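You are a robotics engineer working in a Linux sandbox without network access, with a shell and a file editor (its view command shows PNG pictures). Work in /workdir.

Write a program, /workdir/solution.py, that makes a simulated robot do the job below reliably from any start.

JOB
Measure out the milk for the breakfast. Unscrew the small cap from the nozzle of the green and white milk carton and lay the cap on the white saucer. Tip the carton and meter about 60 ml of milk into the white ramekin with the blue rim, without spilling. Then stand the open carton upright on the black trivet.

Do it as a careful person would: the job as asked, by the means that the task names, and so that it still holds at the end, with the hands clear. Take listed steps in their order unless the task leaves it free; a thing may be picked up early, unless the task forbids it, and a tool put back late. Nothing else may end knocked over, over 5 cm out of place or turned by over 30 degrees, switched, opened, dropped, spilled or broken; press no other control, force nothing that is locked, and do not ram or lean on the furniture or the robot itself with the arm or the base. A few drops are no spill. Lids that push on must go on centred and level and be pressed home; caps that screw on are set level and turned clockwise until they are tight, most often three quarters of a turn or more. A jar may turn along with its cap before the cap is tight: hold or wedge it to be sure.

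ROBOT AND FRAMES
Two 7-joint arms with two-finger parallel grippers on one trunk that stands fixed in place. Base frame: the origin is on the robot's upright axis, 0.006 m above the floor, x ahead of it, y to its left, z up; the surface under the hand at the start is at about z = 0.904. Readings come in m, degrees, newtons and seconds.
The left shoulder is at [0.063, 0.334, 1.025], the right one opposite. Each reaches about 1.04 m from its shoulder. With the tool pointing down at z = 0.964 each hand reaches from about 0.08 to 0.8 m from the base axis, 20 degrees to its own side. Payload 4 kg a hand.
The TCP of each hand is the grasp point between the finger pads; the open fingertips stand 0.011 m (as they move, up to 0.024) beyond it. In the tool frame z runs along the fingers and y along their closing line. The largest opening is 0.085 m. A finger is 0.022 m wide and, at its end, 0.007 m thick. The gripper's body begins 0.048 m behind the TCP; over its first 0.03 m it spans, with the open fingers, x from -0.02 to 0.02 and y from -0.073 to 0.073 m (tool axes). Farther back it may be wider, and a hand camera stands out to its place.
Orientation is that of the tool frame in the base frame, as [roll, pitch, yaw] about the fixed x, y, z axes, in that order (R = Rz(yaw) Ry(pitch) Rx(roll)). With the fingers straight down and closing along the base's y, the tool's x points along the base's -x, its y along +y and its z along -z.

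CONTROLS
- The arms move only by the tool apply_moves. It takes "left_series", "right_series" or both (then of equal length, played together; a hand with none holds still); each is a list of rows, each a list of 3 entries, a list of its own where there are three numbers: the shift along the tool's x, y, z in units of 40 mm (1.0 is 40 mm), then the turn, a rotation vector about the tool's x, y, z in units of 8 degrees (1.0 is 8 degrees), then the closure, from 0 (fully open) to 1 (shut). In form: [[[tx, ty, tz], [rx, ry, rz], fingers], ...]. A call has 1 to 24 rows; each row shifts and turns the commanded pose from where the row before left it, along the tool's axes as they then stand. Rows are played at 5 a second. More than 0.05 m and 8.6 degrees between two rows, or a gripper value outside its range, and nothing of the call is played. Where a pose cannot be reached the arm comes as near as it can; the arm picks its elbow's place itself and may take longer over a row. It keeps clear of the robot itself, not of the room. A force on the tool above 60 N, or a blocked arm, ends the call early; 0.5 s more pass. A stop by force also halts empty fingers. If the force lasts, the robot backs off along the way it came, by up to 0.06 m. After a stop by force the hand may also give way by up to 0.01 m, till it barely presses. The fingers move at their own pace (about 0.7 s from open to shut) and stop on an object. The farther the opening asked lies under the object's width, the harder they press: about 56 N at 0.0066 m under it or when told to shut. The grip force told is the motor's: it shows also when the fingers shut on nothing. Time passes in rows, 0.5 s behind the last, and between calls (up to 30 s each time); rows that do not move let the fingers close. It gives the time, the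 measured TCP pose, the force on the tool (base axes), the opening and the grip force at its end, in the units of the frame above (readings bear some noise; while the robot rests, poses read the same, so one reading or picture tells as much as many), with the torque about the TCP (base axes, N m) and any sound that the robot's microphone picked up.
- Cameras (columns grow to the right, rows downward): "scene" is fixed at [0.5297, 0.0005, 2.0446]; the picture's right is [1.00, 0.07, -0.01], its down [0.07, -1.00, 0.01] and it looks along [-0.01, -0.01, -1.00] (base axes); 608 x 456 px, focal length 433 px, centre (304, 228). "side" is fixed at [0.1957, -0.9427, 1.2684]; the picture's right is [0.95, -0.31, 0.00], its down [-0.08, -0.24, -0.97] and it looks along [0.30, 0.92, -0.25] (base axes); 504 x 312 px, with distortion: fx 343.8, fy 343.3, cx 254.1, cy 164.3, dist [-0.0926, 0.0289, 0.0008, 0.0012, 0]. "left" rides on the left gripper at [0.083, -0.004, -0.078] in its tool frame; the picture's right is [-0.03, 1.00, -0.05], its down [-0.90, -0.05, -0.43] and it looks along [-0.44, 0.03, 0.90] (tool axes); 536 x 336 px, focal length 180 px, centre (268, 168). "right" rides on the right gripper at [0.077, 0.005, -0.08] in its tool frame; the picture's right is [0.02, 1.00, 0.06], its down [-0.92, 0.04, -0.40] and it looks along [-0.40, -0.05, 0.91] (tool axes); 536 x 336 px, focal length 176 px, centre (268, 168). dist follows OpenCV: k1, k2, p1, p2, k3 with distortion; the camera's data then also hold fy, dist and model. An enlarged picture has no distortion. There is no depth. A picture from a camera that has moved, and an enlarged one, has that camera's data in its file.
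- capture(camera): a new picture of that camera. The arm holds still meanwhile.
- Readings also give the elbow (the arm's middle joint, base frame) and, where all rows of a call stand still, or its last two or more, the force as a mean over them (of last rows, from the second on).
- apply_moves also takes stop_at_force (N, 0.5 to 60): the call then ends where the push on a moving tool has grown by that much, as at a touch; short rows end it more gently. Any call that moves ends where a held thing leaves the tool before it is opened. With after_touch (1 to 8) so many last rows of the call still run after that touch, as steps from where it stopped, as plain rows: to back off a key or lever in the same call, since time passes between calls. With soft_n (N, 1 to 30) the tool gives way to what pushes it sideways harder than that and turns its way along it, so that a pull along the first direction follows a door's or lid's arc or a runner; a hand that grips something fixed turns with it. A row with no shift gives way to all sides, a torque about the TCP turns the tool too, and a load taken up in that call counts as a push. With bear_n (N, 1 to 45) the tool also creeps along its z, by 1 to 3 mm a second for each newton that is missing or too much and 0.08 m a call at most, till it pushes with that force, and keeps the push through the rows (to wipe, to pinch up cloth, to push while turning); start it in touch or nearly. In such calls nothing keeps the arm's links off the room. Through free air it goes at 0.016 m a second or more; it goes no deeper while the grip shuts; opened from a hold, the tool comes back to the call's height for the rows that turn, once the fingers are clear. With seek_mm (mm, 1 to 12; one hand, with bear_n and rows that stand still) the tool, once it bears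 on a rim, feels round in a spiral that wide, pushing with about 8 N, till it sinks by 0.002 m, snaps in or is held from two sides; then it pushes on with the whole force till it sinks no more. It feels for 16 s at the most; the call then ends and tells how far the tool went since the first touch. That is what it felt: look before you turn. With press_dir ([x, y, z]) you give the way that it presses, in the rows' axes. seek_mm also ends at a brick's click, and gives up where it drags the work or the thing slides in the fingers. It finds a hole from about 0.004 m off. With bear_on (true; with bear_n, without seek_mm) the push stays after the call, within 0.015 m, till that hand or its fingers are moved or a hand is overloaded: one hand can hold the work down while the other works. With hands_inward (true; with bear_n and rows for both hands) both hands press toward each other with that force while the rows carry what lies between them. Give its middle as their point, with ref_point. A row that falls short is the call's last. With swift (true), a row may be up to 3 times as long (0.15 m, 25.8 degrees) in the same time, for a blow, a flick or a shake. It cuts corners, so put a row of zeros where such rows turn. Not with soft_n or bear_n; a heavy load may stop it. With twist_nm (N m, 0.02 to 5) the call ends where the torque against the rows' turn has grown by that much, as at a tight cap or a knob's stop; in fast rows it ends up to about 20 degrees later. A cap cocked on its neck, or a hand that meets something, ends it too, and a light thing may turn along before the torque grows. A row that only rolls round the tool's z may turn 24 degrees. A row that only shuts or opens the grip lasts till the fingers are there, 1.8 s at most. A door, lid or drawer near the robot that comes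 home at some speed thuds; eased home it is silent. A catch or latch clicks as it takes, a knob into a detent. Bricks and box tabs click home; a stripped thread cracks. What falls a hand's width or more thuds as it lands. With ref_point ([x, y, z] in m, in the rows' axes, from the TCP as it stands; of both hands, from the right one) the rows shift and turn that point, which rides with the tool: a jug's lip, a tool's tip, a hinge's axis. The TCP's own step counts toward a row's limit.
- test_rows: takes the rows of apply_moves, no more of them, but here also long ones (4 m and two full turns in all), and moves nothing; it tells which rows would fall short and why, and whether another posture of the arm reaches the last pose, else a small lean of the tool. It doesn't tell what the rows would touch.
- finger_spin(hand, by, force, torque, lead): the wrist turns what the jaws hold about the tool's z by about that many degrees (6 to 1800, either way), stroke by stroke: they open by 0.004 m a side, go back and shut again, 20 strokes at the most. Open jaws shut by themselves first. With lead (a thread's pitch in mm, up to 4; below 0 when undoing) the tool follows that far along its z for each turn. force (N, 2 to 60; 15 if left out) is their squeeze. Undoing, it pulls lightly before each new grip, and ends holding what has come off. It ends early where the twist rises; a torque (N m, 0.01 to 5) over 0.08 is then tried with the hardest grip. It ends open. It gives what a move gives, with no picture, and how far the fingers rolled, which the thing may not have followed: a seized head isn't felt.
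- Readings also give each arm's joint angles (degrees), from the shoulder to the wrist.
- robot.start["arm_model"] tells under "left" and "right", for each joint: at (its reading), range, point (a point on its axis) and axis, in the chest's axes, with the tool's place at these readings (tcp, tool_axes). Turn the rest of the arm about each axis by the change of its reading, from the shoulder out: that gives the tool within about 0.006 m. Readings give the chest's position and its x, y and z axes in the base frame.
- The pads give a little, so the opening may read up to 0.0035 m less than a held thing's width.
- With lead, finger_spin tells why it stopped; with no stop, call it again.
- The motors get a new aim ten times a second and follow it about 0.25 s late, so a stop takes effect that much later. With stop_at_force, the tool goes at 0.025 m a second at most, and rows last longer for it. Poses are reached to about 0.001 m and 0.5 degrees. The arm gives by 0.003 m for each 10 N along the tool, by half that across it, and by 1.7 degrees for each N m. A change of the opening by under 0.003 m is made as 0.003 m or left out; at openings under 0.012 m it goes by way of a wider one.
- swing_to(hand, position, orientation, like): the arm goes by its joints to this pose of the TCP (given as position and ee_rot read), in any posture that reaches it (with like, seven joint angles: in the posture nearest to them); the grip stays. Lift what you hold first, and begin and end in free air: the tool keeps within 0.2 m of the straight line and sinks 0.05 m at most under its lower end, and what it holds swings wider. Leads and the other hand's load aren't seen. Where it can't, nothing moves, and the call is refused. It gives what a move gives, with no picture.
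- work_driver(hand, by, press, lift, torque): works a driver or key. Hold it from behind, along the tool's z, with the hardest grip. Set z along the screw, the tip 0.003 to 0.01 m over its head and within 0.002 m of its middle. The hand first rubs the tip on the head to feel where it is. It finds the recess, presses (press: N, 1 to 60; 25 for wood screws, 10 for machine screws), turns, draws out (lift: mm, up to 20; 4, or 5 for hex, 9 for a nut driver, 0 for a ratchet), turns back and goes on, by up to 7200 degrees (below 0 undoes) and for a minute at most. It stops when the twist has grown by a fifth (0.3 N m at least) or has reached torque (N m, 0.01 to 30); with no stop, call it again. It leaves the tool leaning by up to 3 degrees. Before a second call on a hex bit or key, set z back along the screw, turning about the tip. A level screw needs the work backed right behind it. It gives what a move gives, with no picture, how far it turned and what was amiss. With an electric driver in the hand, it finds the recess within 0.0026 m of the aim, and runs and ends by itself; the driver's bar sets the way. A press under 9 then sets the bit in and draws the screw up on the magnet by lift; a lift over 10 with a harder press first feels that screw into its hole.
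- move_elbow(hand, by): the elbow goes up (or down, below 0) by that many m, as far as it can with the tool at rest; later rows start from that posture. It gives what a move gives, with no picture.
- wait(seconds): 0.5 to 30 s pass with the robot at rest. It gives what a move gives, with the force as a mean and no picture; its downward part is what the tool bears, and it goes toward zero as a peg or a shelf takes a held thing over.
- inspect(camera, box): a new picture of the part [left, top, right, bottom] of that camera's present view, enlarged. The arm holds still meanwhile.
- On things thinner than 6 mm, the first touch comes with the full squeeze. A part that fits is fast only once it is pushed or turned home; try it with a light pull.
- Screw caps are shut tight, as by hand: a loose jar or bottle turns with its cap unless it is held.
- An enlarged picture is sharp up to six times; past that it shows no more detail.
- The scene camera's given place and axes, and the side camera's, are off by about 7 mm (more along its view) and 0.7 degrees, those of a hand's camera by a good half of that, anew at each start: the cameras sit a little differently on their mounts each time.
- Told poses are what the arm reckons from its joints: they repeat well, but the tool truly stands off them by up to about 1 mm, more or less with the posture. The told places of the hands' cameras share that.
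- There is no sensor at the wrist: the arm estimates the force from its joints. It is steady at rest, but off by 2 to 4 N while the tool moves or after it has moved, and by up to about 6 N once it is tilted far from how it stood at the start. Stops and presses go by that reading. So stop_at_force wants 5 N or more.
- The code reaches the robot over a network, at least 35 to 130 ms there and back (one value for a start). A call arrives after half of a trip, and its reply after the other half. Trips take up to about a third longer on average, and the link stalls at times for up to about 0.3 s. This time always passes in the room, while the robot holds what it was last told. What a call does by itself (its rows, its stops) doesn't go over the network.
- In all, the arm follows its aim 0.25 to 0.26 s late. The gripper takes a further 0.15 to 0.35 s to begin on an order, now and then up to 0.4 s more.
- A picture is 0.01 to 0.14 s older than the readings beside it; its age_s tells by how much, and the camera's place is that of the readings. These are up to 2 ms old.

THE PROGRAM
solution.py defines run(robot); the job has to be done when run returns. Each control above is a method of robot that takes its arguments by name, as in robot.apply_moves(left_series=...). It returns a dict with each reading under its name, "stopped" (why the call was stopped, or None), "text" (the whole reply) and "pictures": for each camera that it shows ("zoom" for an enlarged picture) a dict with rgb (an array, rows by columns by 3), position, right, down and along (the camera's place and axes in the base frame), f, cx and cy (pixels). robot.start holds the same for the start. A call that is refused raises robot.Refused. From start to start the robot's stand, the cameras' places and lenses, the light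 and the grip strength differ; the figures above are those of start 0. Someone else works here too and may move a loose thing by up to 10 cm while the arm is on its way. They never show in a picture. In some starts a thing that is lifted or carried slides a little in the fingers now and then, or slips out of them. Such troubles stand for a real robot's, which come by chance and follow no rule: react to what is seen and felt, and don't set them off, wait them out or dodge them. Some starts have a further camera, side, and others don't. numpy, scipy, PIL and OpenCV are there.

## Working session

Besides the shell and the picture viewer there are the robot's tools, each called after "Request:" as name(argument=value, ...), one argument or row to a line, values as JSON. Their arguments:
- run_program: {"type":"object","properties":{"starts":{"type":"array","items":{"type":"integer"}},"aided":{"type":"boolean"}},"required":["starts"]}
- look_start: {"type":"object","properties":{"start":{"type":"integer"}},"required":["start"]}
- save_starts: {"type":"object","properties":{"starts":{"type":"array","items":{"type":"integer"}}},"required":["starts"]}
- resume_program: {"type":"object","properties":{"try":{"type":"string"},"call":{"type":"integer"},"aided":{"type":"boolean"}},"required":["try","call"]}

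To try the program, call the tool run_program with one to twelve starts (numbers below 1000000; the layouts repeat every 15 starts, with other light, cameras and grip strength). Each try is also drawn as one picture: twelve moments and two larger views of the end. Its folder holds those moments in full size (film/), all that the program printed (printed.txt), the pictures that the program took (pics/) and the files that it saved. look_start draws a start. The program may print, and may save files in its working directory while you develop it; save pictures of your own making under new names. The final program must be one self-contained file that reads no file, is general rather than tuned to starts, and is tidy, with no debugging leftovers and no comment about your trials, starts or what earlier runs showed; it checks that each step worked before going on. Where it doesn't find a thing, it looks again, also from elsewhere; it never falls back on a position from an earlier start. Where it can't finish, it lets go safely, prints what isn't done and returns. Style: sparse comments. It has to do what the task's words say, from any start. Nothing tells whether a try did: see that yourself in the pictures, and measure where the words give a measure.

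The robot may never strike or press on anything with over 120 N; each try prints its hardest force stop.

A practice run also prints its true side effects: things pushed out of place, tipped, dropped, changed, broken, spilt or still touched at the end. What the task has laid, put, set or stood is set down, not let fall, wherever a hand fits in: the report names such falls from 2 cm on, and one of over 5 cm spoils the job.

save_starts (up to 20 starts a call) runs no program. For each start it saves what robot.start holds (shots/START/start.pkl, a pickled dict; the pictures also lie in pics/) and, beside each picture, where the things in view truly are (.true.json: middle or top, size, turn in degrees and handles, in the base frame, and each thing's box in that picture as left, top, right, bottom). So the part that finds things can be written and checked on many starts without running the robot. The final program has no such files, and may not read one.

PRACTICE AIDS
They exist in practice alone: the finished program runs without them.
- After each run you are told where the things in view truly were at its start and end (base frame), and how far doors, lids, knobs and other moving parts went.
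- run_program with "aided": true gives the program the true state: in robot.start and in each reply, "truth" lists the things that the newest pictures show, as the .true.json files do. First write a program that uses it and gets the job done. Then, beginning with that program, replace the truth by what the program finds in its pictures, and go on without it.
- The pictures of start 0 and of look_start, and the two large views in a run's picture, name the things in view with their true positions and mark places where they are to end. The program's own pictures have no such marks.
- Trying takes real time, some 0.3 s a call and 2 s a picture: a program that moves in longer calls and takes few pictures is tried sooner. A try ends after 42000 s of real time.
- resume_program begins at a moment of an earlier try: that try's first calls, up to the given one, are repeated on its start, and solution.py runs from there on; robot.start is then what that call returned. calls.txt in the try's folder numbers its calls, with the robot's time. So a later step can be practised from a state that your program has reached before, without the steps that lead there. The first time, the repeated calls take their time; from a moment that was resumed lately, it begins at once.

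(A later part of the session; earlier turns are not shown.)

```bash
cd /workdir && cat build.sh && wc -l src/*.py && ls runs | tail -20 && cat runs/027_start36/printed.txt && cat runs/027_start36/log.txt | head -150
```

```text
#!/bin/bash
# ./build.sh dev | final
cd /workdir
if [ "$1" = final ]; then cat src/[a-y]_*.py | grep -v '#DEV' > solution.py; else cat src/[a-z]_*.py > solution.py; fi
python3 -m py_compile solution.py && wc -l solution.py
  242 src/a_core.py
  224 src/b_things.py
  105 src/c_milk.py
  151 src/d_rig.py
  551 src/e_job.py
   60 src/z_dev.py
   25 src/z_weigh.py
 1358 total
022_start21
022_start35
022_start36
022_start51
022_start6
022_start66
023_start35
023_start36
024_start21
024_start36
025_start36
026_start21
027_start17
027_start18
027_start20
027_start21
027_start23
027_start36
027_start43
027_start44
Done, with about 62 ml of milk in the ramekin.
real 1242 s, 95 pictures
FAULT layout 6
REFUSED swing_to it found no way there; nothing moved
#2 survey l t2.9 (2s) [0.4918 0.2151 1.2083] F [-0.1, 0.7, 0.8] w 0.0852 0.0 [-16  36 -82  50  42 118 175]
#5 survey r t14.3 (9s) [ 0.4204 -0.42    1.2004] F [-0.6, 1.5, -1.8] w 0.0852 0.0 [-23   9 -11  68   2 103 -58]
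#6 survey l t24.7 (8s) [0.4595 0.0599 1.2099] F [-1.6, 4.8, -2.1] w 0.0852 0.0 [ 42   5 -25 134 -63 -70  38]
calibrate 616 0.14 0.9081222570705068 [-0.1  0.4  0.3  0.   0.6 -0.6  0.   0.7 -0.1 -0.5  0.1 -1.   0.1 -0.2 -0.7 -0.6  0.   0.5 -0.1 -0.2  0.1 -0.3 -0.5 -0.2 -0.2  0.1 -0.  -0.1 -0.5  0.5  0.4  0.1 -0.1  0.3 -0.1 -0.1  0.1  0.1 -0.1 -0.1 -0.5  0.5  0.3
  0.2 -0.  -0.1  0.7  0.1  0.2 -0.2  0.   0.1  1.  -0.9 -0.7]
calibrate 1114 0.12 0.9085458500441114 [-0.1  0.6  0.3 -0.   0.6 -0.6  0.   0.7 -0.  -0.6  0.2 -1.1  0.1 -0.1 -0.6 -0.7  0.1  0.4 -0.1 -0.1  0.1 -0.2 -0.8 -0.2 -0.1  0.2 -0.  -0.1 -0.5  0.3  0.3  0.   0.   0.5 -0.3 -0.   0.1  0.1 -0.  -0.1 -0.5  0.3  0.3
  0.2 -0.1 -0.4  1.2  0.  -0.1 -0.3 -0.   0.1  1.  -0.5 -0.6]
confirm carton scene [ 0.5361 -0.1674  1.0854  4.9263] q 0.67 seen 1.00 off [ 1.1 -1.4]
confirm carton left [ 0.5353 -0.1673  1.0863  5.3933] q 0.93 seen 0.18 off [ 0.3 -1.3]
confirm saucer scene [ 0.4804 -0.3274  0.9275  0.074 ] q 0.94 seen 0.92 off [-0.6 -0.4]
confirm saucer right [ 0.4795 -0.3266  0.9275  0.0753] q 0.95 seen 1.00 off [-1.5  0.4]
confirm trivet scene [ 0.7145 -0.0563  0.9255  0.0842] q 0.78 seen 1.00 off [-1.5  0.7]
confirm trivet left [ 0.7139 -0.0546  0.9255  0.0816] q 0.81 seen 0.82 off [-2.1  2.4]
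confirm trivet right [ 0.7136 -0.0547  0.9255  0.0839] q 0.86 seen 0.57 off [-2.4  2.3]
confirm ramekin scene [0.5859 0.2494 0.971  0.0422] q 0.76 seen 0.46 off [-0.1 -0.6]
#30 near_carton l t36.6 (2s) [ 0.4445 -0.1756  1.1556] F [-1.5, 3.5, -2.0] w 0.0852 0.0 [  68   44  -24   83  -77 -100   56]
confirm carton left [ 0.5334 -0.1669  1.0878  4.8399] q 0.86 seen 1.00 off [-1.6 -0.9]
#32 near_carton l t39.4 (2s) [ 0.4563 -0.1728  1.1043] F [-0.6, 3.2, -1.3] w 0.0852 0.0 [  67   49  -24   86  -75 -100   50]
confirm carton left [ 0.5348 -0.1672  1.0862  4.6533] q 0.91 seen 1.00 off [-0.2 -1.2]
#34 near_carton l t43.1 (2s) [ 0.4705 -0.1722  1.0321] F [-1.5, 3.2, 0.0] w 0.0852 0.1 [  67   56  -21   86  -74 -100   42]
confirm carton left [ 0.534  -0.1668  1.0865  4.9332] q 0.74 seen 1.00 off [-1.  -0.8]
#36 near_carton l t45.2 (1s) [ 0.5174 -0.1686  1.0316] F [-3.0, 3.6, -1.9] w 0.0852 0.1 [ 63  57 -20  84 -71 -95  43]
#37 close_on_carton l t46.9 (1s) [ 0.5172 -0.1686  1.0318] F [-2.9, 3.4, -1.9] w 0.0703 0.1 [ 63  57 -20  84 -71 -95  43]
#38 close_on_carton l t48.1 (1s) [ 0.5172 -0.1686  1.0318] F [-3.0, 3.5, -2.0] w 0.0665 0.1 [ 63  57 -20  84 -71 -95  43]
#39 close_on_carton l t49.3 (1s) [ 0.5172 -0.1686  1.0318] F [-3.0, 3.5, -1.9] w 0.0631 0.1 [ 63  57 -20  84 -71 -95  43]
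#40 close_on_carton l t50.4 (1s) [ 0.5173 -0.1684  1.0318] F [-2.9, 4.2, -1.9] w 0.0604 1.2 [ 63  57 -20  84 -71 -95  43]
#41 close_on_carton l t52.8 (3s) [ 0.5166 -0.1686  1.0319] F [-2.7, 3.6, -1.9] w 0.0607 1.8 [ 63  57 -20  84 -71 -95  43] stopped in row 3 (left hand): the held thing left the tool; the commanded pose is now the measured one
#42 close_on_carton l t53.9 (2s) [ 0.5164 -0.1684  1.032 ] F [-2.2, 3.7, -1.7] w 0.0665 0.0 [ 63  57 -20  84 -71 -95  43] heard: crack
bite 3.3 0.0665 0.0 False
#43 close_on_carton l t55.4 (2s) [ 0.5162 -0.1686  1.0321] F [-2.4, 3.7, -1.6] w 0.0701 0.0 [ 63  57 -20  84 -71 -95  43]
#44 close_on_carton l t56.6 (1s) [ 0.5162 -0.1686  1.0321] F [-2.2, 3.6, -1.7] w 0.0668 0.0 [ 63  57 -20  84 -71 -95  43]
#45 close_on_carton l t57.8 (1s) [ 0.5162 -0.1686  1.0321] F [-2.2, 3.7, -1.7] w 0.0636 0.1 [ 63  57 -20  84 -71 -95  43]
#46 close_on_carton l t59.0 (1s) [ 0.5162 -0.1686  1.0321] F [-2.3, 3.7, -1.7] w 0.06 0.0 [ 63  57 -20  84 -71 -95  43]
#47 close_on_carton l t60.6 (2s) [ 0.5162 -0.1687  1.0321] F [-2.4, 3.3, -1.5] w 0.054 0.3 [ 63  57 -20  84 -71 -95  43]
#48 close_on_carton l t61.6 (2s) [ 0.5162 -0.1687  1.0321] F [-2.4, 3.3, -1.7] w 0.054 0.6 [ 63  57 -20  84 -71 -95  43]
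bite 6.3 0.054 0.6 False
#49 close_on_carton l t63.2 (2s) [ 0.5162 -0.1687  1.0321] F [-2.3, 3.7, -1.6] w 0.064 0.1 [ 63  57 -20  84 -71 -95  43]
#50 close_on_carton l t64.4 (1s) [ 0.5162 -0.1687  1.0321] F [-2.4, 3.6, -1.8] w 0.0607 0.0 [ 63  57 -20  84 -71 -95  43]
#51 close_on_carton l t65.6 (1s) [ 0.5162 -0.1687  1.0321] F [-2.3, 3.4, -1.7] w 0.058 0.2 [ 63  57 -20  84 -71 -95  43]
#52 close_on_carton l t66.9 (2s) [ 0.5162 -0.1687  1.0321] F [-2.3, 3.5, -1.7] w 0.054 0.1 [ 63  57 -20  84 -71 -95  43]
#53 close_on_carton l t68.7 (2s) [ 0.5162 -0.1687  1.0321] F [-2.3, 3.6, -1.7] w 0.0628 0.1 [ 63  57 -20  84 -71 -95  43]
#54 close_on_carton l t69.8 (1s) [ 0.5162 -0.1687  1.0321] F [-2.2, 3.7, -1.9] w 0.06 0.3 [ 63  57 -20  84 -71 -95  43]
#55 close_on_carton l t71.0 (1s) [ 0.5162 -0.1686  1.0321] F [-2.1, 3.5, -1.9] w 0.0569 0.1 [ 63  57 -20  84 -71 -95  43]
#56 close_on_carton l t72.2 (2s) [ 0.5161 -0.1687  1.0321] F [-2.3, 3.6, -1.5] w 0.0532 3.4 [ 63  57 -20  84 -71 -95  43]
#57 close_on_carton l t74.2 (3s) [ 0.5162 -0.1688  1.0322] F [-2.2, 4.0, -1.1] w 0.0516 24.0 [ 63  57 -19  84 -71 -95  43]
#58 close_on_carton l t75.3 (2s) [ 0.5162 -0.1688  1.0322] F [-2.1, 3.6, -1.1] w 0.0516 22.8 [ 63  57 -19  84 -71 -95  43]
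bite 10.7 0.0516 22.8 False
hold [ 0.0204 -0.0001  0.0543  0.5   ] q 0.69 true [ 0.0207 -0.0001  0.053 ] tilt 0
   capped 1.00
#60 remove_cap r t77.4 (4s) [ 0.42   -0.4201  1.2002] F [0.7, 0.9, -0.9] w 0.0424 0.1 [-23   9 -11  68   2 103 -58]
hold [ 0.0204 -0.0001  0.0543  0.4766] q 0.70 true [ 0.0207 -0.0001  0.053 ] tilt 0
   capped 0.99
#62 unscrew r t80.8 (6s) [ 0.5363 -0.1669  1.1462] F [-1.0, 0.3, -1.5] w 0.0424 0.0 [ 11  29 -17  51   8 101 -94]
hold [ 0.0203 -0.0002  0.0545  0.5544] q 0.69 true [ 0.0207 -0.0001  0.053 ] tilt 0
   capped 1.00
flange [ 0.5361 -0.167   1.0868  0.    ] [ 0.5361 -0.1657  1.0868  0.    ] (np.float64(0.8750556599010121), np.float64(0.6875)) off [-0.9  0. ] off [-0.9  1.3] 0.17822153422178288
#65 unscrew r t82.2 (2s) [ 0.5354 -0.1671  1.131 ] F [0.0, 0.7, 0.3] w 0.0424 0.0 [ 10  28 -17  55   8  98 -94]
#66 unscrew r t83.9 (3s) [ 0.5363 -0.1659  1.1163] F [1.0, 1.3, 1.5] w 0.0424 0.1 [ 10  28 -17  58   8  95 -94]
#67 unscrew r t96.3 (28s) [ 0.5376 -0.1669  1.1244] F [0.6, 0.5, -1.7] w 0.0268 82.9 [ -9  41 -72  55  40 105 166] fingers rolled: -280.0 strokes: 2 stopped: it has come off its thread and is still held
#68 unscrew r t97.9 (3s) [ 0.5376 -0.1667  1.1386] F [-0.5, 1.1, -3.5] w 0.0268 50.5 [ -8  41 -71  52  40 108 166]
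#69 raise_right r t98.9 (2s) [ 0.5379 -0.1666  1.1588] F [0.4, -0.3, -1.6] w 0.0268 52.0 [ -5  40 -70  47  41 111 168]
confirm saucer right [ 0.4804 -0.3281  0.9275  0.0739] q 0.93 seen 0.56 off [-0.6 -1.1]
   TRUTH moved lid [0.537, -0.167, 1.137] -75.0 -> [0.518, -0.221, 1.133] 176.0 0
#71 lay_cap r t103.3 (10s) [ 0.5181 -0.2227  1.1553] F [1.6, 0.5, -0.6] w 0.0268 51.1 [-11  29 -49  57  21 102  72]
   TRUTH moved lid [0.518, -0.221, 1.133] 176.0 -> [0.5, -0.276, 1.13] 70.0 0
#72 lay_cap r t107.5 (9s) [ 0.4987 -0.2761  1.1516] F [0.2, 1.1, -0.7] w 0.0268 51.6 [ -9  20 -26  65   9  97 -19]
   TRUTH moved lid [0.5, -0.276, 1.13] 70.0 -> [0.48, -0.329, 1.126] -30.0 0
#73 lay_cap r t111.7 (9s) [ 0.4807 -0.3285  1.1479] F [0.6, 2.5, -0.4] w 0.0268 51.8 [  -6   15   -8   70    2   95 -107]
#74 lay_cap r t113.5 (4s) [ 0.4799 -0.3284  1.0284] F [2.2, 0.3, -0.6] w 0.0268 50.8 [  -5   17   -8   90    2   73 -108]
confirm saucer right [ 0.4803 -0.327   0.9275  0.0756] q 0.82 seen 0.81 off [-0.7 -0. ]
#76 lower_right r t115.3 (4s) [ 0.4803 -0.3271  0.9639] F [0.2, 1.0, 0.7] w 0.0268 51.2 [  -5   20   -7   98    2   62 -108]
#77 lower_right r t118.9 (7s) [ 0.4807 -0.3272  0.942 ] F [1.1, 0.3, 1.2] w 0.0268 51.0 [  -4   22   -6  100    3   58 -108] stopped in row 15 (right hand): the force on the tool changed by as much as was asked; the commanded pose now lies on the row's line, as far along as the tool got
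#78 lower_right r t119.8 (2s) [ 0.4806 -0.3271  0.9428] F [0.6, 1.0, -0.4] w 0.0268 51.6 [  -4   22   -6  100    3   58 -108]
#79 lay_cap r t121.4 (3s) [ 0.4806 -0.3271  0.9428] F [0.6, 1.1, -0.4] w 0.0415 0.1 [  -4   22   -6  100    3   58 -108]
#80 lay_cap r t123.4 (3s) [ 0.4808 -0.327   1.0095] F [0.4, 0.8, -1.7] w 0.0415 0.0 [  -4   18   -6   93    2   70 -107]
confirm cap right [ 0.4805 -0.3274  0.9175  0.0756] q 1.00 seen 1.00 off [-0.5  0.6]
confirm saucer right [ 0.4795 -0.3274  0.9275  0.0749] q 0.92 seen 0.79 off [-1.5 -0.4]
#83 raise_right r t125.5 (3s) [ 0.4813 -0.3266  1.158 ] F [-0.3, 0.4, -1.5] w 0.0415 0.1 [  -3   15   -5   68    1   97 -107]
#84 park_right r t128.9 (6s) [ 0.2802 -0.6011  1.2086] F [0.1, 1.6, -1.4] w 0.0415 0.0 [-38   6  16  71  -2 104 -37]
confirm ramekin scene [0.586  0.2494 0.971  0.0422] q 0.76 seen 0.46 off [-0.  -0.6]
confirm ramekin left [0.5871 0.2501 0.971  0.0422] q 0.59 seen 0.65 off [1.1 0.1]
#87 carry l t131.1 (3s) [ 0.5166 -0.1687  1.0893] F [-0.6, 3.5, -5.6] w 0.0516 23.1 [ 63  51 -20  83 -72 -94  49]
hold [ 0.0204 -0.      0.0541  0.576 ] q 0.63 true [ 0.0202 -0.0002  0.0528] tilt 0
   capped 0.00
   TRUTH moved shelf stable milk carton [0.537, -0.167, 1.059] 5.0 -> [0.556, -0.086, 1.06] 11.0 0
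#89 carry l t133.2 (3s) [ 0.5359 -0.0903  1.0897] F [-2.1, 2.4, -6.4] w 0.0516 23.0 [ 59  47 -18  92 -75 -96  44]
hold [0.0203 0.0001 0.0542 0.576 ] q 0.68 true [0.0203 0.0002 0.0534] tilt 0
   capped 0.00
   TRUTH moved shelf stable milk carton [0.556, -0.086, 1.06] 11.0 -> [0.575, -0.006, 1.059] 17.0 1
#91 carry l t135.3 (3s) [ 0.5552 -0.0128  1.0888] F [-1.3, 2.7, -5.1] w 0.0516 23.4 [ 54  45 -18  98 -77 -97  40]
hold [0.0204 0.0002 0.054  0.4933] q 0.69 true [0.0205 0.0004 0.0532] tilt 1
   capped 0.00
   TRUTH moved shelf stable milk carton [0.575, -0.006, 1.059] 17.0 -> [0.594, 0.073, 1.06] 23.0 0
#93 carry l t137.5 (3s) [0.5751 0.0647 1.0893] F [-1.6, 2.8, -4.9] w 0.0516 23.2 [ 49  42 -16 104 -79 -96  36]
hold [ 0.0206 -0.0002  0.0545  0.4104] q 0.69 true [ 0.0205 -0.0001  0.0539] tilt 0
   capped 0.00
   TRUTH moved shelf stable milk carton [0.594, 0.073, 1.06] 23.0 -> [0.612, 0.153, 1.06] 30.0 0
#95 carry l t139.6 (3s) [0.5947 0.1433 1.0896] F [-2.8, 1.5, -4.9] w 0.0516 23.2 [ 42  40 -14 108 -79 -94  33]
hold [ 0.0202 -0.0001  0.0543  0.4234] q 0.69 true [ 0.0196 -0.0002  0.0535] tilt 0
   capped 0.00
confirm ramekin scene [0.5859 0.2495 0.971  0.0422] q 0.85 seen 0.46 off [-0.1 -0.5]
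   TRUTH moved shelf stable milk carton [0.612, 0.153, 1.06] 30.0 -> [0.611, 0.16, 1.048] 23.0 55
#98 tip l t143.2 (5s) [0.5862 0.1751 1.0695] F [-0.2, 1.7, -4.4] w 0.0516 23.3 [ 32  30 -21 118 -78 -80 -18]
hold [0.0208 0.0004 0.054  0.4   ] q 0.71 true [0.0207 0.0001 0.0537] tilt 55
   capped 0.00
watch 54.7 [0.5863 0.2499 0.9708 0.0422] q 0.72 seen 0.79 off [ 0.3 -0.1]
#101 tip l t144.7 (2s) [0.5866 0.1743 1.0689] F [-1.9, 1.7, -2.5] w 0.0516 23.2 [ 32  30 -22 117 -79 -80 -18]
watch 55.6 [0.5863 0.25   0.9709 0.0422] q 0.70 seen 0.82 off [ 0.3 -0. ]
   TRUTH moved shelf stable milk carton [0.611, 0.159, 1.048] 24.0 -> [0.611, 0.153, 1.034] 21.0 65
#103 tip l t146.2 (2s) [0.5862 0.1714 1.0515] F [-1.6, 4.0, -5.2] w 0.0516 24.2 [ 31  31 -22 120 -76 -79 -31]
watch 65.1 [0.5864 0.2501 0.9708 0.0422] q 0.66 seen 0.93 off [0.4 0.1]
splashes 0.003 749.811349930794
hold [0.0205 0.0002 0.0542 0.4406] q 0.71 true [0.02   0.0005 0.0539] tilt 65
   capped 0.00
#106 tip l t148.1 (3s) [0.5879 0.1715 1.0444] F [-1.6, 2.4, -4.0] w 0.0516 23.2 [ 31  32 -22 120 -75 -78 -35]
watch 68.8 [0.5864 0.2501 0.9709 0.0422] q 0.65 seen 0.92 off [0.4 0.1]
splashes 0.001 726.1777699353183
hold [0.0209 0.0004 0.0539 0.4156] q 0.71 true [0.0207 0.0006 0.0533] tilt 69
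   capped 0.00
#109 tip l t149.9 (2s) [0.5873 0.1715 1.0389] F [-2.5, 2.7, -5.2] w 0.0516 24.1 [ 30  32 -22 121 -74 -78 -39]
watch 71.4 [0.5866 0.2501 0.9707 0.0422] q 0.67 seen 0.90 off [0.6 0.1]
splashes 0.000 699.261851436507
hold [0.0206 0.0003 0.0539 0.4234] q 0.71 true [0.0201 0.0004 0.0533] tilt 71
   capped 0.00
#112 tip l t151.8 (2s) [0.5874 0.1711 1.0333] F [-1.4, 2.6, -4.0] w 0.0516 23.6 [ 30  33 -22 122 -73 -78 -43]
watch 74.0 [0.5867 0.2502 0.9707 0.0422] q 0.68 seen 0.90 off [0.7 0.2]
splashes 0.000 667.7341629135079
hold [ 0.021  -0.      0.054   0.4234] q 0.70 true [ 0.0207 -0.      0.0533] tilt 74
   capped 0.00
#115 tip l t153.7 (2s) [0.588  0.1712 1.031 ] F [-1.4, 3.6, -3.8] w 0.0516 23.5 [ 30  33 -23 122 -72 -77 -46]
watch 76.6 [0.5867 0.2502 0.97   0.0422] q 0.69 seen 0.90 off [0.7 0.2]
splashes 0.000 631.547986158158
hold [0.0205 0.0012 0.0538 0.2938] q 0.71 true [0.0194 0.0013 0.0539] tilt 77
   capped 0.00
#118 tip l t155.7 (2s) [0.5879 0.1704 1.0256] F [-0.8, 3.0, -4.1] w 0.0516 23.7 [ 30  33 -22 123 -71 -78 -48]
watch 78.1 [0.5867 0.2503 0.9705 0.0422] q 0.63 seen 0.88 off [0.7 0.3]
splashes 0.000 591.4371703356367
hold [0.021  0.0002 0.054  0.3456] q 0.71 true [0.02   0.0003 0.053 ] tilt 78
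   capped 0.00
#121 tip l t157.5 (7s) [0.5871 0.172  1.0219] F [-1.5, 3.1, -3.2] w 0.0516 24.1 [ 28  34 -24 124 -70 -78 -51]
watch 80.3 [0.5869 0.2502 0.9706 0.0422] q 0.64 seen 0.88 off [0.9 0.2]
splashes 0.000 548.5730133777968
hold [0.0208 0.0001 0.0537 0.3456] q 0.71 true [ 0.0195 -0.0002  0.053 ] tilt 80
   capped 0.00
#124 tip l t159.4 (43s) [0.5875 0.1708 1.0181] F [-0.8, 2.1, -4.2] w 0.0516 23.3 [ 28  34 -24 124 -69 -78 -54]
watch 81.9 [0.5869 0.2503 0.9707 0.0422] q 0.67 seen 0.85 off [0.9 0.3]
splashes 0.000 504.33670833678207
hold [ 0.0212 -0.0001  0.0542  0.2074] q 0.70 true [ 0.0202 -0.0004  0.0533] tilt 82
```

```bash
cd /workdir && cat src/e_job.py | head -520
```

```text
# ---------------------------------------------------------------- the job

MEASURE = 60.0
NOMINAL_COUNTER = 0.91
TCP_OVER_CAP = 0.0152
CARRY_CLEARANCE = 0.058
SAFE_TILT = 55.0
SQUEEZE = 17.0
ATTEMPTS = 6
ALL_CAMERAS = ("scene", *HANDS)
LOOKOUTS = ((0.3, -0.6), (0.6, -0.45), (0.62, -0.2), (0.4, -0.25))


class Slipped(Trouble):
    """The carton no longer sits well in the hand."""


class Moved(Trouble):
    """The ramekin is no longer under the nozzle."""


def require(stopped, doing):
    if stopped:
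        raise Trouble(f"{doing}: {stopped}")


class Job:
    def __init__(self, robot):
        self.rig = Rig(robot)
        self.counter = NOMINAL_COUNTER
        self.states = {}
        place, axes = self.rig.pose("left")
        camera_height = (self.rig.viewpoint("left").place - place) @ axes[:, 0]
        self.grip = np.array([0.017, 0.0, min(0.063, camera_height - 0.02)])  # the flange from the level hand's TCP
        self.carton_width, self.bite = CARTON.width, 0.0033
        self.hold = None
        self.capped = True
        self.outflow = Outflow()
        self.milk = 0.0
        self.agenda = [("the cap unscrewed and laid on the saucer", self.remove_cap),
                       ("the milk measured into the ramekin", self.pour),
                       ("the carton stood on the trivet", self.stand_carton)]

    def above(self, point, height):
        return at_height(point, self.counter + height)

    def support(self, place):
        """The height of what the carton stands on at this place."""
        return TRIVET.height if TRIVET in self.states and apart(place, self.states[TRIVET]) < 0.06 else 0.0

    # ---- seeing

    def look(self, cameras, points=None, past_carton=True):
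        hulls = []
        if past_carton and CARTON in self.states:
            flange, axes = self.carton_pose()
            hulls = [flange + (CARTON.corners() * (1.05, 1.08, 1) + 0.002 * UP) @ axes.T]
        views = [self.rig.look(camera, points, hulls) for camera in cameras]
        return [view for view in views if view is not None]

    def confirm(self, thing, state, cameras):
        """Looks closely where the thing is expected, and notes its place if it is there."""
        state = np.r_[self.above(state, thing.height + self.support(state) * (thing is CARTON)), state[3]]
        around = state[:3] + np.vstack([arc(thing.reach), arc(0.6 * thing.reach, -0.01)])
        fits = []
        for view in self.look(cameras, around, thing is not CARTON):
            fit = thing.refine([view], state)
            quality, seen = thing.quality([view], fit)
            ray = view.place - fit[:3]
            log("confirm", thing.name, view.camera, fit, "q %.2f seen %.2f" % (quality, seen), off(thing, fit))  #DEV
            if seen > 0.25:
                fits.append([(seen * ray[2]) ** 2 / np.linalg.norm(ray) ** 3, quality, *fit])
        if not fits:
            return False
        weights, qualities, fits = np.array(fits)[:, 0], np.array(fits)[:, 1], np.array(fits)[:, 2:]
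        if np.average(qualities, weights=weights) < thing.enough:
            return False
        self.states[thing] = np.average(fits, 0, weights * (qualities >= thing.enough))
        return True

    def search(self, thing):
        views = self.look(ALL_CAMERAS, past_carton=thing is not CARTON)
        tried = []
        for group in (views, *([view] for view in views)):
            for state in thing.candidates(group, self.counter, self.states.get(thing))[:3 if len(group) > 1 else 2]:
                if all(apart(state, other) > 0.015 for other in tried):
                    if self.confirm(thing, state, ALL_CAMERAS):
                        return True
                    tried.append(state)
        return False

    def from_elsewhere(self, attempt):
        """Repeats the attempt with the right hand's camera over other spots."""
        rig = self.rig
        home = self.raise_right()
        spots = [self.above(spot, 0.32) for spot in LOOKOUTS if apart(spot, rig.pose("left")[0]) > 0.25]
        succeeded = any(not rig.hover(spot, -270) and attempt() for spot in spots)
        rig.hover(home)
        return succeeded

    def locate(self, thing, cameras=ALL_CAMERAS):
        if (thing in self.states and self.confirm(thing, self.states[thing], cameras)
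                or self.search(thing) or self.from_elsewhere(lambda: self.search(thing))):
            return self.states[thing]
        raise Trouble(f"the {thing.name} is not to be seen")

    def stayed(self, thing, within, cameras=ALL_CAMERAS):
        return apart(self.states[thing], self.locate(thing, cameras)) < within

    def survey(self):
        rig = self.rig
        views = [rig.viewpoint(camera) for camera in ALL_CAMERAS]

        def find_counter():
            views.extend(self.look(ALL_CAMERAS))
            counter = calibrate(views, rig.errors, self.counter)
            self.counter = counter or self.counter
            return counter is not None

        rig.swing("right", [self.above((0.5, -0.55), 0.32)], pointing_down(-300), [-20, 18, -10, 60, 5, 105, -110])
        rig.move("left", self.above((0.5, 0.22), 0.3), pointing_down(-40))
        views += self.look(HANDS)
        require(rig.swing("right", [self.above(p, 0.29) for p in ((0.42, -0.42), (0.38, -0.48))],
                          pointing_down(-250), [-20, 18, -10, 60, 5, 105, -60]), "readying the right hand")
        require(rig.swing("left", [self.above(p, 0.3) for p in ((0.46, 0.06), (0.5, 0.12))],
                          pointing_level(-10), [48, 12, -24, 137, -63, -79, 31]), "readying the left hand")
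        if not (find_counter() or self.from_elsewhere(find_counter)):
            raise Trouble("the cameras do not agree on the counter")
        for thing in (CARTON, SAUCER, TRIVET, RAMEKIN):
            self.locate(thing)

    # ---- holding the carton

    def grip_pose(self, back=0.0, up=0.0):
        *flange, yaw = self.states[CARTON]
        yaw = wrap(yaw + 30, 180) - 30
        return flange - turn(UP, yaw) @ (self.grip + (back, 0, -up)), pointing_level(yaw)

    def near_carton(self):
        """Brings the open fingers round the carton, unless it turns out to have moved."""
        for back, up, options in ((0.075, 0.125, {}), (0.06, 0.07, {"stop_at_force": 10}),
                                  (0.048, 0, {"stop_at_force": 10})):
            stopped = self.rig.move("left", *self.grip_pose(back, up), **options)
            if not self.stayed(CARTON, 0.007, HANDS) or stopped:
                return False
        return not self.rig.move("left", *self.grip_pose(), stride=0.01)

    def take_carton(self):
        rig = self.rig
        for _ in range(ATTEMPTS):
            if self.near_carton():
                if self.close_on_carton():
                    return
                rig.jaws("left", JAWS_OPEN)
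            place, axes = rig.pose("left")
            rig.move("left", self.above(place - 0.02 * axes[:, 2], 0.26))
        raise Trouble("the carton could not be gripped")

    def close_on_carton(self):
        """Closes by steps to a bare touch, and from there as far as a firm but gentle squeeze takes."""
        rig, width, bite = self.rig, self.carton_width, self.bite
        for _ in range(8):
            for gap in (0.0096, 0.0064, 0.0032, 0):
                rig.jaws("left", width + gap)
            if width < self.carton_width and rig.squeeze("left") < 0.8:
                width -= 0.001
                continue
            rig.jaws("left", width - bite)
            rig.act("wait", seconds=0.5)
            log("bite %.1f" % ((0.06 - width + bite) * 1000), rig.opening("left"), rig.squeeze("left"), False)  #DEV
            unloaded = rig.opening("left") + rig.squeeze("left") / CARTON.stiffness
            if rig.squeeze("left") > 0.8 * SQUEEZE:
                self.carton_width, self.bite = min(width, unloaded), bite
                Carton.pinch(rig.opening("left"))
                break
            if unloaded < width - 0.0007:  # the walls have given way
                width, bite = unloaded, 0.0038
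            else:
                bite = min(bite * SQUEEZE / max(rig.squeeze("left"), 1), bite + 0.003)
        return self.see_hold()

    def hand_frame(self):
        place, axes = self.rig.pose("left")
        return place, axes @ pointing_level(0).T

    def holds_carton(self):
        return self.rig.squeeze("left") > 4

    def see_hold(self):
        """Finds how the carton sits between the fingers, and whether its cap is on."""
        place, frame = self.hand_frame()
        view = self.rig.look("left", place + HELD.sight @ frame.T)
        if view is None or not self.holds_carton():
            return False
        fit = HELD.fit(view.carry(place, frame.T, np.zeros(3)))
        log("hold", HELD.at_flange(fit[None])[0], "q %.2f" % HELD.quality([view], fit)[0], held_truth(self))  #DEV
        if HELD.quality([view], fit)[0] < HELD.enough:
            return False
        self.hold = HELD.at_flange(fit[None])[0]
        nozzle = lattice([-CARTON.nozzle], steps(0.006, 0.002), (0.006, 0.008)) @ turn(HELD.swivel, self.hold[3]).T
        self.capped = np.nanmean(view.sample("green", self.hold[:3] + nozzle)) > 0.4
        log("   capped %.2f" % np.nanmean(view.sample("green", self.hold[:3] + nozzle)))  #DEV
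        return True

    def check_hold(self):
        if not self.see_hold() or np.linalg.norm(self.hold[:3] - self.grip) > 0.018 or abs(self.hold[3]) > 9:
            raise Slipped("the carton slips in the fingers")

    def check_held(self):
        if not (self.see_hold() or self.holds_carton()):
            raise Slipped("the carton has left the fingers")

    def carton_pose(self):
        """The flange's centre and the carton's axes."""
        if self.hold is None:
            return self.states[CARTON][:3], turn(UP, self.states[CARTON][3])
        place, frame = self.hand_frame()
        return place + frame @ self.hold[:3], frame @ turn(HELD.swivel, self.hold[3])

    def hand_for(self, flange, carton_axes):
        frame = carton_axes @ turn(HELD.swivel, -self.hold[3])
        return flange - frame @ self.hold[:3], frame @ pointing_level(0)

    def upright_at(self, place, yaw, clearance):
        return self.hand_for(self.above(place, CARTON.height + clearance), turn(UP, yaw))

    def carry(self, goal, yaw, check):
        """Lifts the carton and carries it upright, in short legs with a check of the hold after each."""
        start, axes = self.carton_pose()
        first_yaw = bearing(axes[:, 0])
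        for share in np.linspace(0, 1, 1 + int(np.ceil(apart(start, goal) / 0.1 - 0.01))):
            place = start[:2] + (goal[:2] - start[:2]) * share
            pose = self.upright_at(place, first_yaw + (yaw - first_yaw) * share, CARRY_CLEARANCE)
            stopped = self.rig.move("left", *pose, stride=0.022 if share else 0.012)
            check()
            require(stopped, "carrying the carton")

    def set_down(self, place, yaw):
        rig, height = self.rig, self.support(place)
        rig.move("left", *self.upright_at(place, yaw, height + 0.014), stride=0.012)
        self.see_hold()
        rig.move("left", *self.upright_at(place, yaw, height + 0.007), stride=0.012)
        rig.move("left", *self.upright_at(place, yaw, -0.008), stride=0.002, stop_at_force=6)

    def let_go(self):
        rig = self.rig
        flange, axes = self.carton_pose()
        log("let go", flange, flange[2] - self.counter - CARTON.height)  #DEV
        self.states[CARTON], self.hold = np.r_[flange, bearing(axes[:, 0])], None
        rig.jaws("left", JAWS_OPEN)
        ahead = rig.pose("left")[1][:, 2]
        rig.shift("left", -0.06 * ahead + 0.01 * UP, stride=0.015)
        rig.shift("left", -0.03 * ahead + 0.11 * UP)

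    def put_back(self):
        """Stands the carton where it was picked up, or as near to that as the hand gets."""
        stand, yaw = self.states[CARTON], bearing(self.grip_pose()[1][:, 2])
        with contextlib.suppress(Trouble):
            self.check_held()
            if apart(stand, self.carton_pose()[0]) > 0.03:
                self.carry(stand, yaw, self.check_held)
        if self.holds_carton():
            self.set_down(self.carton_pose()[0], yaw)
        self.let_go()

    # ---- the cap

    def travel_height(self):
        """The right TCP's height over the counter at which it passes over the carton."""
        return 0.25 if self.hold is None else max(0.25, self.carton_pose()[0][2] - self.counter + 0.07)

    def raise_right(self):
        place = self.rig.pose("right")[0]
        if place[2] < self.counter + self.travel_height() - 0.015:
            self.rig.hover(self.above(place, self.travel_height()))
        return self.rig.pose("right")[0]

    def park_right(self):
        place, flange = self.raise_right(), self.carton_pose()[0]
        if place[1] > flange[1] - 0.1:
            self.rig.hover(self.above(flange + (0.03, -0.12, 0), self.travel_height()), -180)
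        require(self.rig.hover(self.above((0.28, -0.6), 0.3), -270), "clearing the right hand")

    def yaw_for(self, place):
        """A yaw of the right hand that keeps its camera away from the carton."""
        return -90 if place[1] > self.carton_pose()[0][1] - 0.03 else -285

    def holds_cap(self):
        return 0.008 < self.rig.opening("right") < 0.033 and self.rig.squeeze("right") > 4

    def present_cap(self):
        """Holds the carton out to the right hand if it stands beyond that hand's reach."""
        (flange, axes), shoulder = self.carton_pose(), self.rig.shoulder["right"]
        if apart(flange, shoulder) > 0.57:
            self.carry(shoulder + 0.48 * heading(bearing(flange - shoulder)), bearing(axes[:, 0]), self.check_hold)

    def aim_at_flange(self):
        self.check_hold()
        state = np.r_[self.carton_pose()[0], 0]
        views = self.look(("right",), state[:3] + np.vstack([arc(0.024, -0.003), arc(0.015, 0.016)]), False)
        finer = FLANGE.refine(views, state) if views else state
        log("flange", state, finer, FLANGE.quality(views, finer), off(CARTON, state), off(CARTON, finer), finer[2] - self.counter)  #DEV
        if views and FLANGE.quality(views, finer)[0] > 0.5 and apart(finer, state) < 0.006:
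            state = (state + finer) / 2
        return state[:3]

    def unscrew(self):
        rig = self.rig
        self.present_cap()
        self.raise_right()
        require(rig.hover(self.carton_pose()[0] + 0.06 * UP, -250), "reaching over the cap")
        grip = self.aim_at_flange() + (CARTON.cap_top + TCP_OVER_CAP) * UP
        require(rig.move("right", grip + 0.016 * UP, pointing_down(-250)), "reaching the cap")
        if rig.move("right", grip, pointing_down(-250), stride=0.005, stop_at_force=8):
            return
        rig.act("finger_spin", hand="right", by=-1080, force=20, torque=2.0, lead=-3)
        if not self.holds_cap():  # it may lie loose on the nozzle
            rig.jaws("right", 0.02)
        if self.holds_cap():
            rig.closure["right"] = 1 - (rig.opening("right") - 0.005) / JAWS_OPEN
            if not rig.shift("right", 0.014 * UP, stride=0.005, stop_at_force=10):
                return
        rig.jaws("right", 0.042)

    def pick_up_cap(self):
        """Takes the cap again where it has come to lie, closing along the saucer's rim if that is near."""
        rig, saucer = self.rig, self.states[SAUCER]
        self.raise_right()
        cap = self.locate(CAP)
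        yaw, outward = self.yaw_for(cap), bearing(cap - saucer)
        if apart(cap, saucer) < saucer[3] + 0.035:
            yaw += np.clip(wrap(outward - yaw, 180), -50, 50)
        for height in (self.travel_height(), 0.1):
            require(rig.hover(self.above(cap, height), yaw), "reaching for the cap")
        if self.stayed(CAP, 0.03, ("right",)):
            self.lower_right(self.states[CAP][:3] + 0.003 * heading(outward))
            rig.jaws("right", 0.006)

    def lower_right(self, place):
        """Lowers the right fingertips to the place until they, or the cap between them, touch."""
        rig = self.rig
        tips = 0.02 * rig.overhead(self.above(place, 0.03), rig.right_yaw())[:, 2]
        require(rig.hover(self.above(place[:3] - tips, 0.055), stride=0.02), "lowering the right hand")
        if rig.hover(self.above(place[:3] - tips, 0.022), stride=0.002, stop_at_force=5):
            rig.shift("right", 0.0015 * UP)

    def lay_cap(self):
        """Whether the cap has reached the saucer."""
        rig = self.rig
        self.raise_right()
        saucer = self.locate(SAUCER)
        for height in (self.travel_height() - 0.01, 0.12):
            stopped = rig.hover(self.above(saucer, height), self.yaw_for(saucer))
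            if not self.holds_cap():
                return False
            require(stopped, "carrying the cap")
        if not self.stayed(SAUCER, 0.02, ("right",)):
            return False
        saucer = self.states[SAUCER]
        self.lower_right(saucer)
        rig.jaws("right", 0.042)
        rig.hover(self.above(saucer, 0.1), stride=0.015)
        self.states[CAP] = saucer
        return apart(self.locate(CAP, ("right",)), self.locate(SAUCER, ("right",))) < 0.045

    def remove_cap(self):
        for _ in range(ATTEMPTS):
            if not self.holds_cap():
                self.rig.jaws("right", 0.042)
                self.raise_right()
                self.check_hold()
                if self.capped:
                    self.unscrew()
                else:
                    self.pick_up_cap()
            if self.holds_cap() and self.lay_cap():
                return self.park_right()
        raise Trouble("the cap does not come off" if self.capped else "the cap does not stay on the saucer")

    # ---- the pour

    def pour_pose(self, tilt, toward):
        """The lip low over the ramekin, with the carton clear of its rim and of low things beside it."""
        axes, ahead = tipped(tilt, toward), heading(toward)
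        lip = axes @ (CARTON.nozzle * heading(90 - DROOP) + CARTON.lip * UP)
        aim = self.states[RAMEKIN][:3] - np.interp(tilt, (0, SAFE_TILT), (0.1, 0.01)) * ahead
        corners = CARTON.corners()
        clearance = np.where(corners[:, 2] < -0.1, np.interp(tilt, (0, 20, 70), (CARRY_CLEARANCE, 0.07, 0.052)),
                             RAMEKIN.height + 0.011)
        return self.hand_for(self.above(aim - lip, (clearance - corners @ axes[2]).max()), axes)

    def pour_bearing(self):
        """The first way of tipping that leaves the wrist room in front of the shoulder."""
        for toward in range(80, 150, 5):
            wrists = [place - WRIST * axes[:, 2] for place, axes in
                      (self.pour_pose(tilt, toward) for tilt in range(0, 111, 10))]
            if np.linalg.norm(wrists - self.rig.shoulder["left"], axis=1).min() > 0.3:
                break
        return toward

    def tilt(self):
        return float(np.degrees(np.arccos(min(self.carton_pose()[1][2, 2], 1))))

    def tip(self, tilts, toward):
        stopped = self.rig.follow("left", [self.pour_pose(tilt, toward) for tilt in tilts])
        if not self.holds_carton():
            raise Slipped("the carton has left the fingers")
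        require(stopped, "tipping the carton")

    def tip_to(self, tilt, toward):
        start = self.tilt()
        self.tip(start + (tilt - start) * eased(int(abs(tilt - start) / 5) + 1), toward)

    def watch_ramekin(self, toward):
        """Looks into the ramekin from the pouring hand, and makes sure that it is under the nozzle."""
        ramekin = self.states[RAMEKIN]
        views = self.look(("left",), ramekin[:3] + arc(ramekin[3] + 0.003))
        fit = RAMEKIN.refine(views, ramekin, (0.003, 0.003, 0.001, 0)) if views else None
        log("watch %.1f" % self.tilt(), fit, "q %.2f seen %.2f" % RAMEKIN.quality(views, fit), off(RAMEKIN, fit))  #DEV
        if fit is None or RAMEKIN.quality(views, fit)[0] < 0.3:
            raise Moved("the ramekin does not stay in place")
        self.states[RAMEKIN] = np.r_[fit[:2], ramekin[2:]]
        return Wall(views[0], fit, toward - 90)

    def find_flow(self, toward):
        """Tips the carton by small steps until the first drops show, and stops them."""
        outflow, wall = self.outflow, self.watch_ramekin(toward)
        while outflow.remainder(0) > MEASURE:
            tilt = outflow.tilt_for(outflow.remainder(0), 3.5)
            self.tip(np.linspace(self.tilt(), tilt, 5)[1:], toward)
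            outflow.note([tilt] * 6)
            earlier, wall = wall, self.watch_ramekin(toward)
            log("splashes %.3f" % wall.splashes(earlier), outflow.remainder(0))  #DEV
            if wall.splashes(earlier) > 0.01:
                self.milk = FIRST_DROPS
                return self.tip_to(outflow.tilt_for(outflow.remainder(self.milk), -3), toward)
            self.check_hold()
        raise Trouble("too little milk is left in the carton")

    def meter(self, toward):
        """Pours by sips, each planned from the level that the ones before have left."""
        outflow, wall, wet_sips = self.outflow, None, 0
        for _ in range(18):
            self.check_hold()
            earlier, wall = wall, self.watch_ramekin(toward)
            self.milk = max(self.milk, wall.milk())
            wet_sips += wall.splashes(earlier or wall) > 0.01
            if wet_sips > 3 and self.milk <= PUDDLE:
                break
            log("gauge %.1f" % wall.milk(), wall.debug, "remainder %.0f" % outflow.remainder(self.milk))  #DEV
            missing, content = MEASURE - self.milk, outflow.remainder(self.milk)
            if missing < 3:
                return
            if content < missing + 10:
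                raise Trouble("too little milk is left in the carton")
            tilts = outflow.sip(content, self.tilt(), min(missing, 3 + 0.6 * missing, 18))
            log("sip %.1f" % (content - outflow.drained(content, tilts)), np.round(tilts, 1))  #DEV
            outflow.note(tilts)
            self.milk = max(self.milk, PUDDLE)
            self.tip(tilts, toward)
            self.rig.act("wait", seconds=1.5)
        raise Trouble("the milk is not seen to rise in the ramekin")

    def pour(self):
        for _ in range(ATTEMPTS):
            ramekin = self.locate(RAMEKIN)
            toward = self.pour_bearing()
            self.carry(ramekin[:3] - 0.1 * heading(toward), toward - 90 + DROOP, self.check_hold)
            if not self.stayed(RAMEKIN, 0.015):
                continue
            try:
                self.tip_to(SAFE_TILT, toward)
                self.check_hold()
                self.watch_ramekin(toward)
                self.tip_to(self.outflow.tilt_for(self.outflow.remainder(self.milk), -3), toward)
                if not self.milk:
                    self.find_flow(toward)
                return self.meter(toward)
            except Moved:
                continue
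            finally:
                if self.holds_carton():
                    self.tip_to(0, toward)
        raise Trouble("the ramekin does not stay in place")

    # ---- the end

    def stand_carton(self):
        (aside, axes), hidden = self.carton_pose(), []
        for _ in range(ATTEMPTS):
            trivet = self.locate(TRIVET)
            yaw = np.clip(bearing(trivet[:3] - self.rig.shoulder["left"]) - 8, -50, -35)
            self.carry(trivet, yaw, self.check_held)
            if self.confirm(TRIVET, trivet, ALL_CAMERAS) or any(apart(trivet, place) < 0.01 for place in hidden):
                self.set_down(self.states[TRIVET], yaw)
                self.let_go()
                if apart(self.locate(TRIVET), self.locate(CARTON)) < 0.035:
                    return
                self.take_carton()
            else:  # moved, or only hidden by the carton: clear the view
                hidden.append(trivet)
                self.carry(aside, bearing(axes[:, 0]), self.check_held)
        raise Trouble("the trivet does not stay in place")

    def work(self):
        self.survey()
        self.take_carton()
        slips = 0
        while self.agenda:
            try:
                self.agenda[0][1]()
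                self.agenda.pop(0)
            except Slipped:
                slips += 1
                log("SLIPPED")  #DEV
                if slips > ATTEMPTS:
                    raise
                self.park_right()
```

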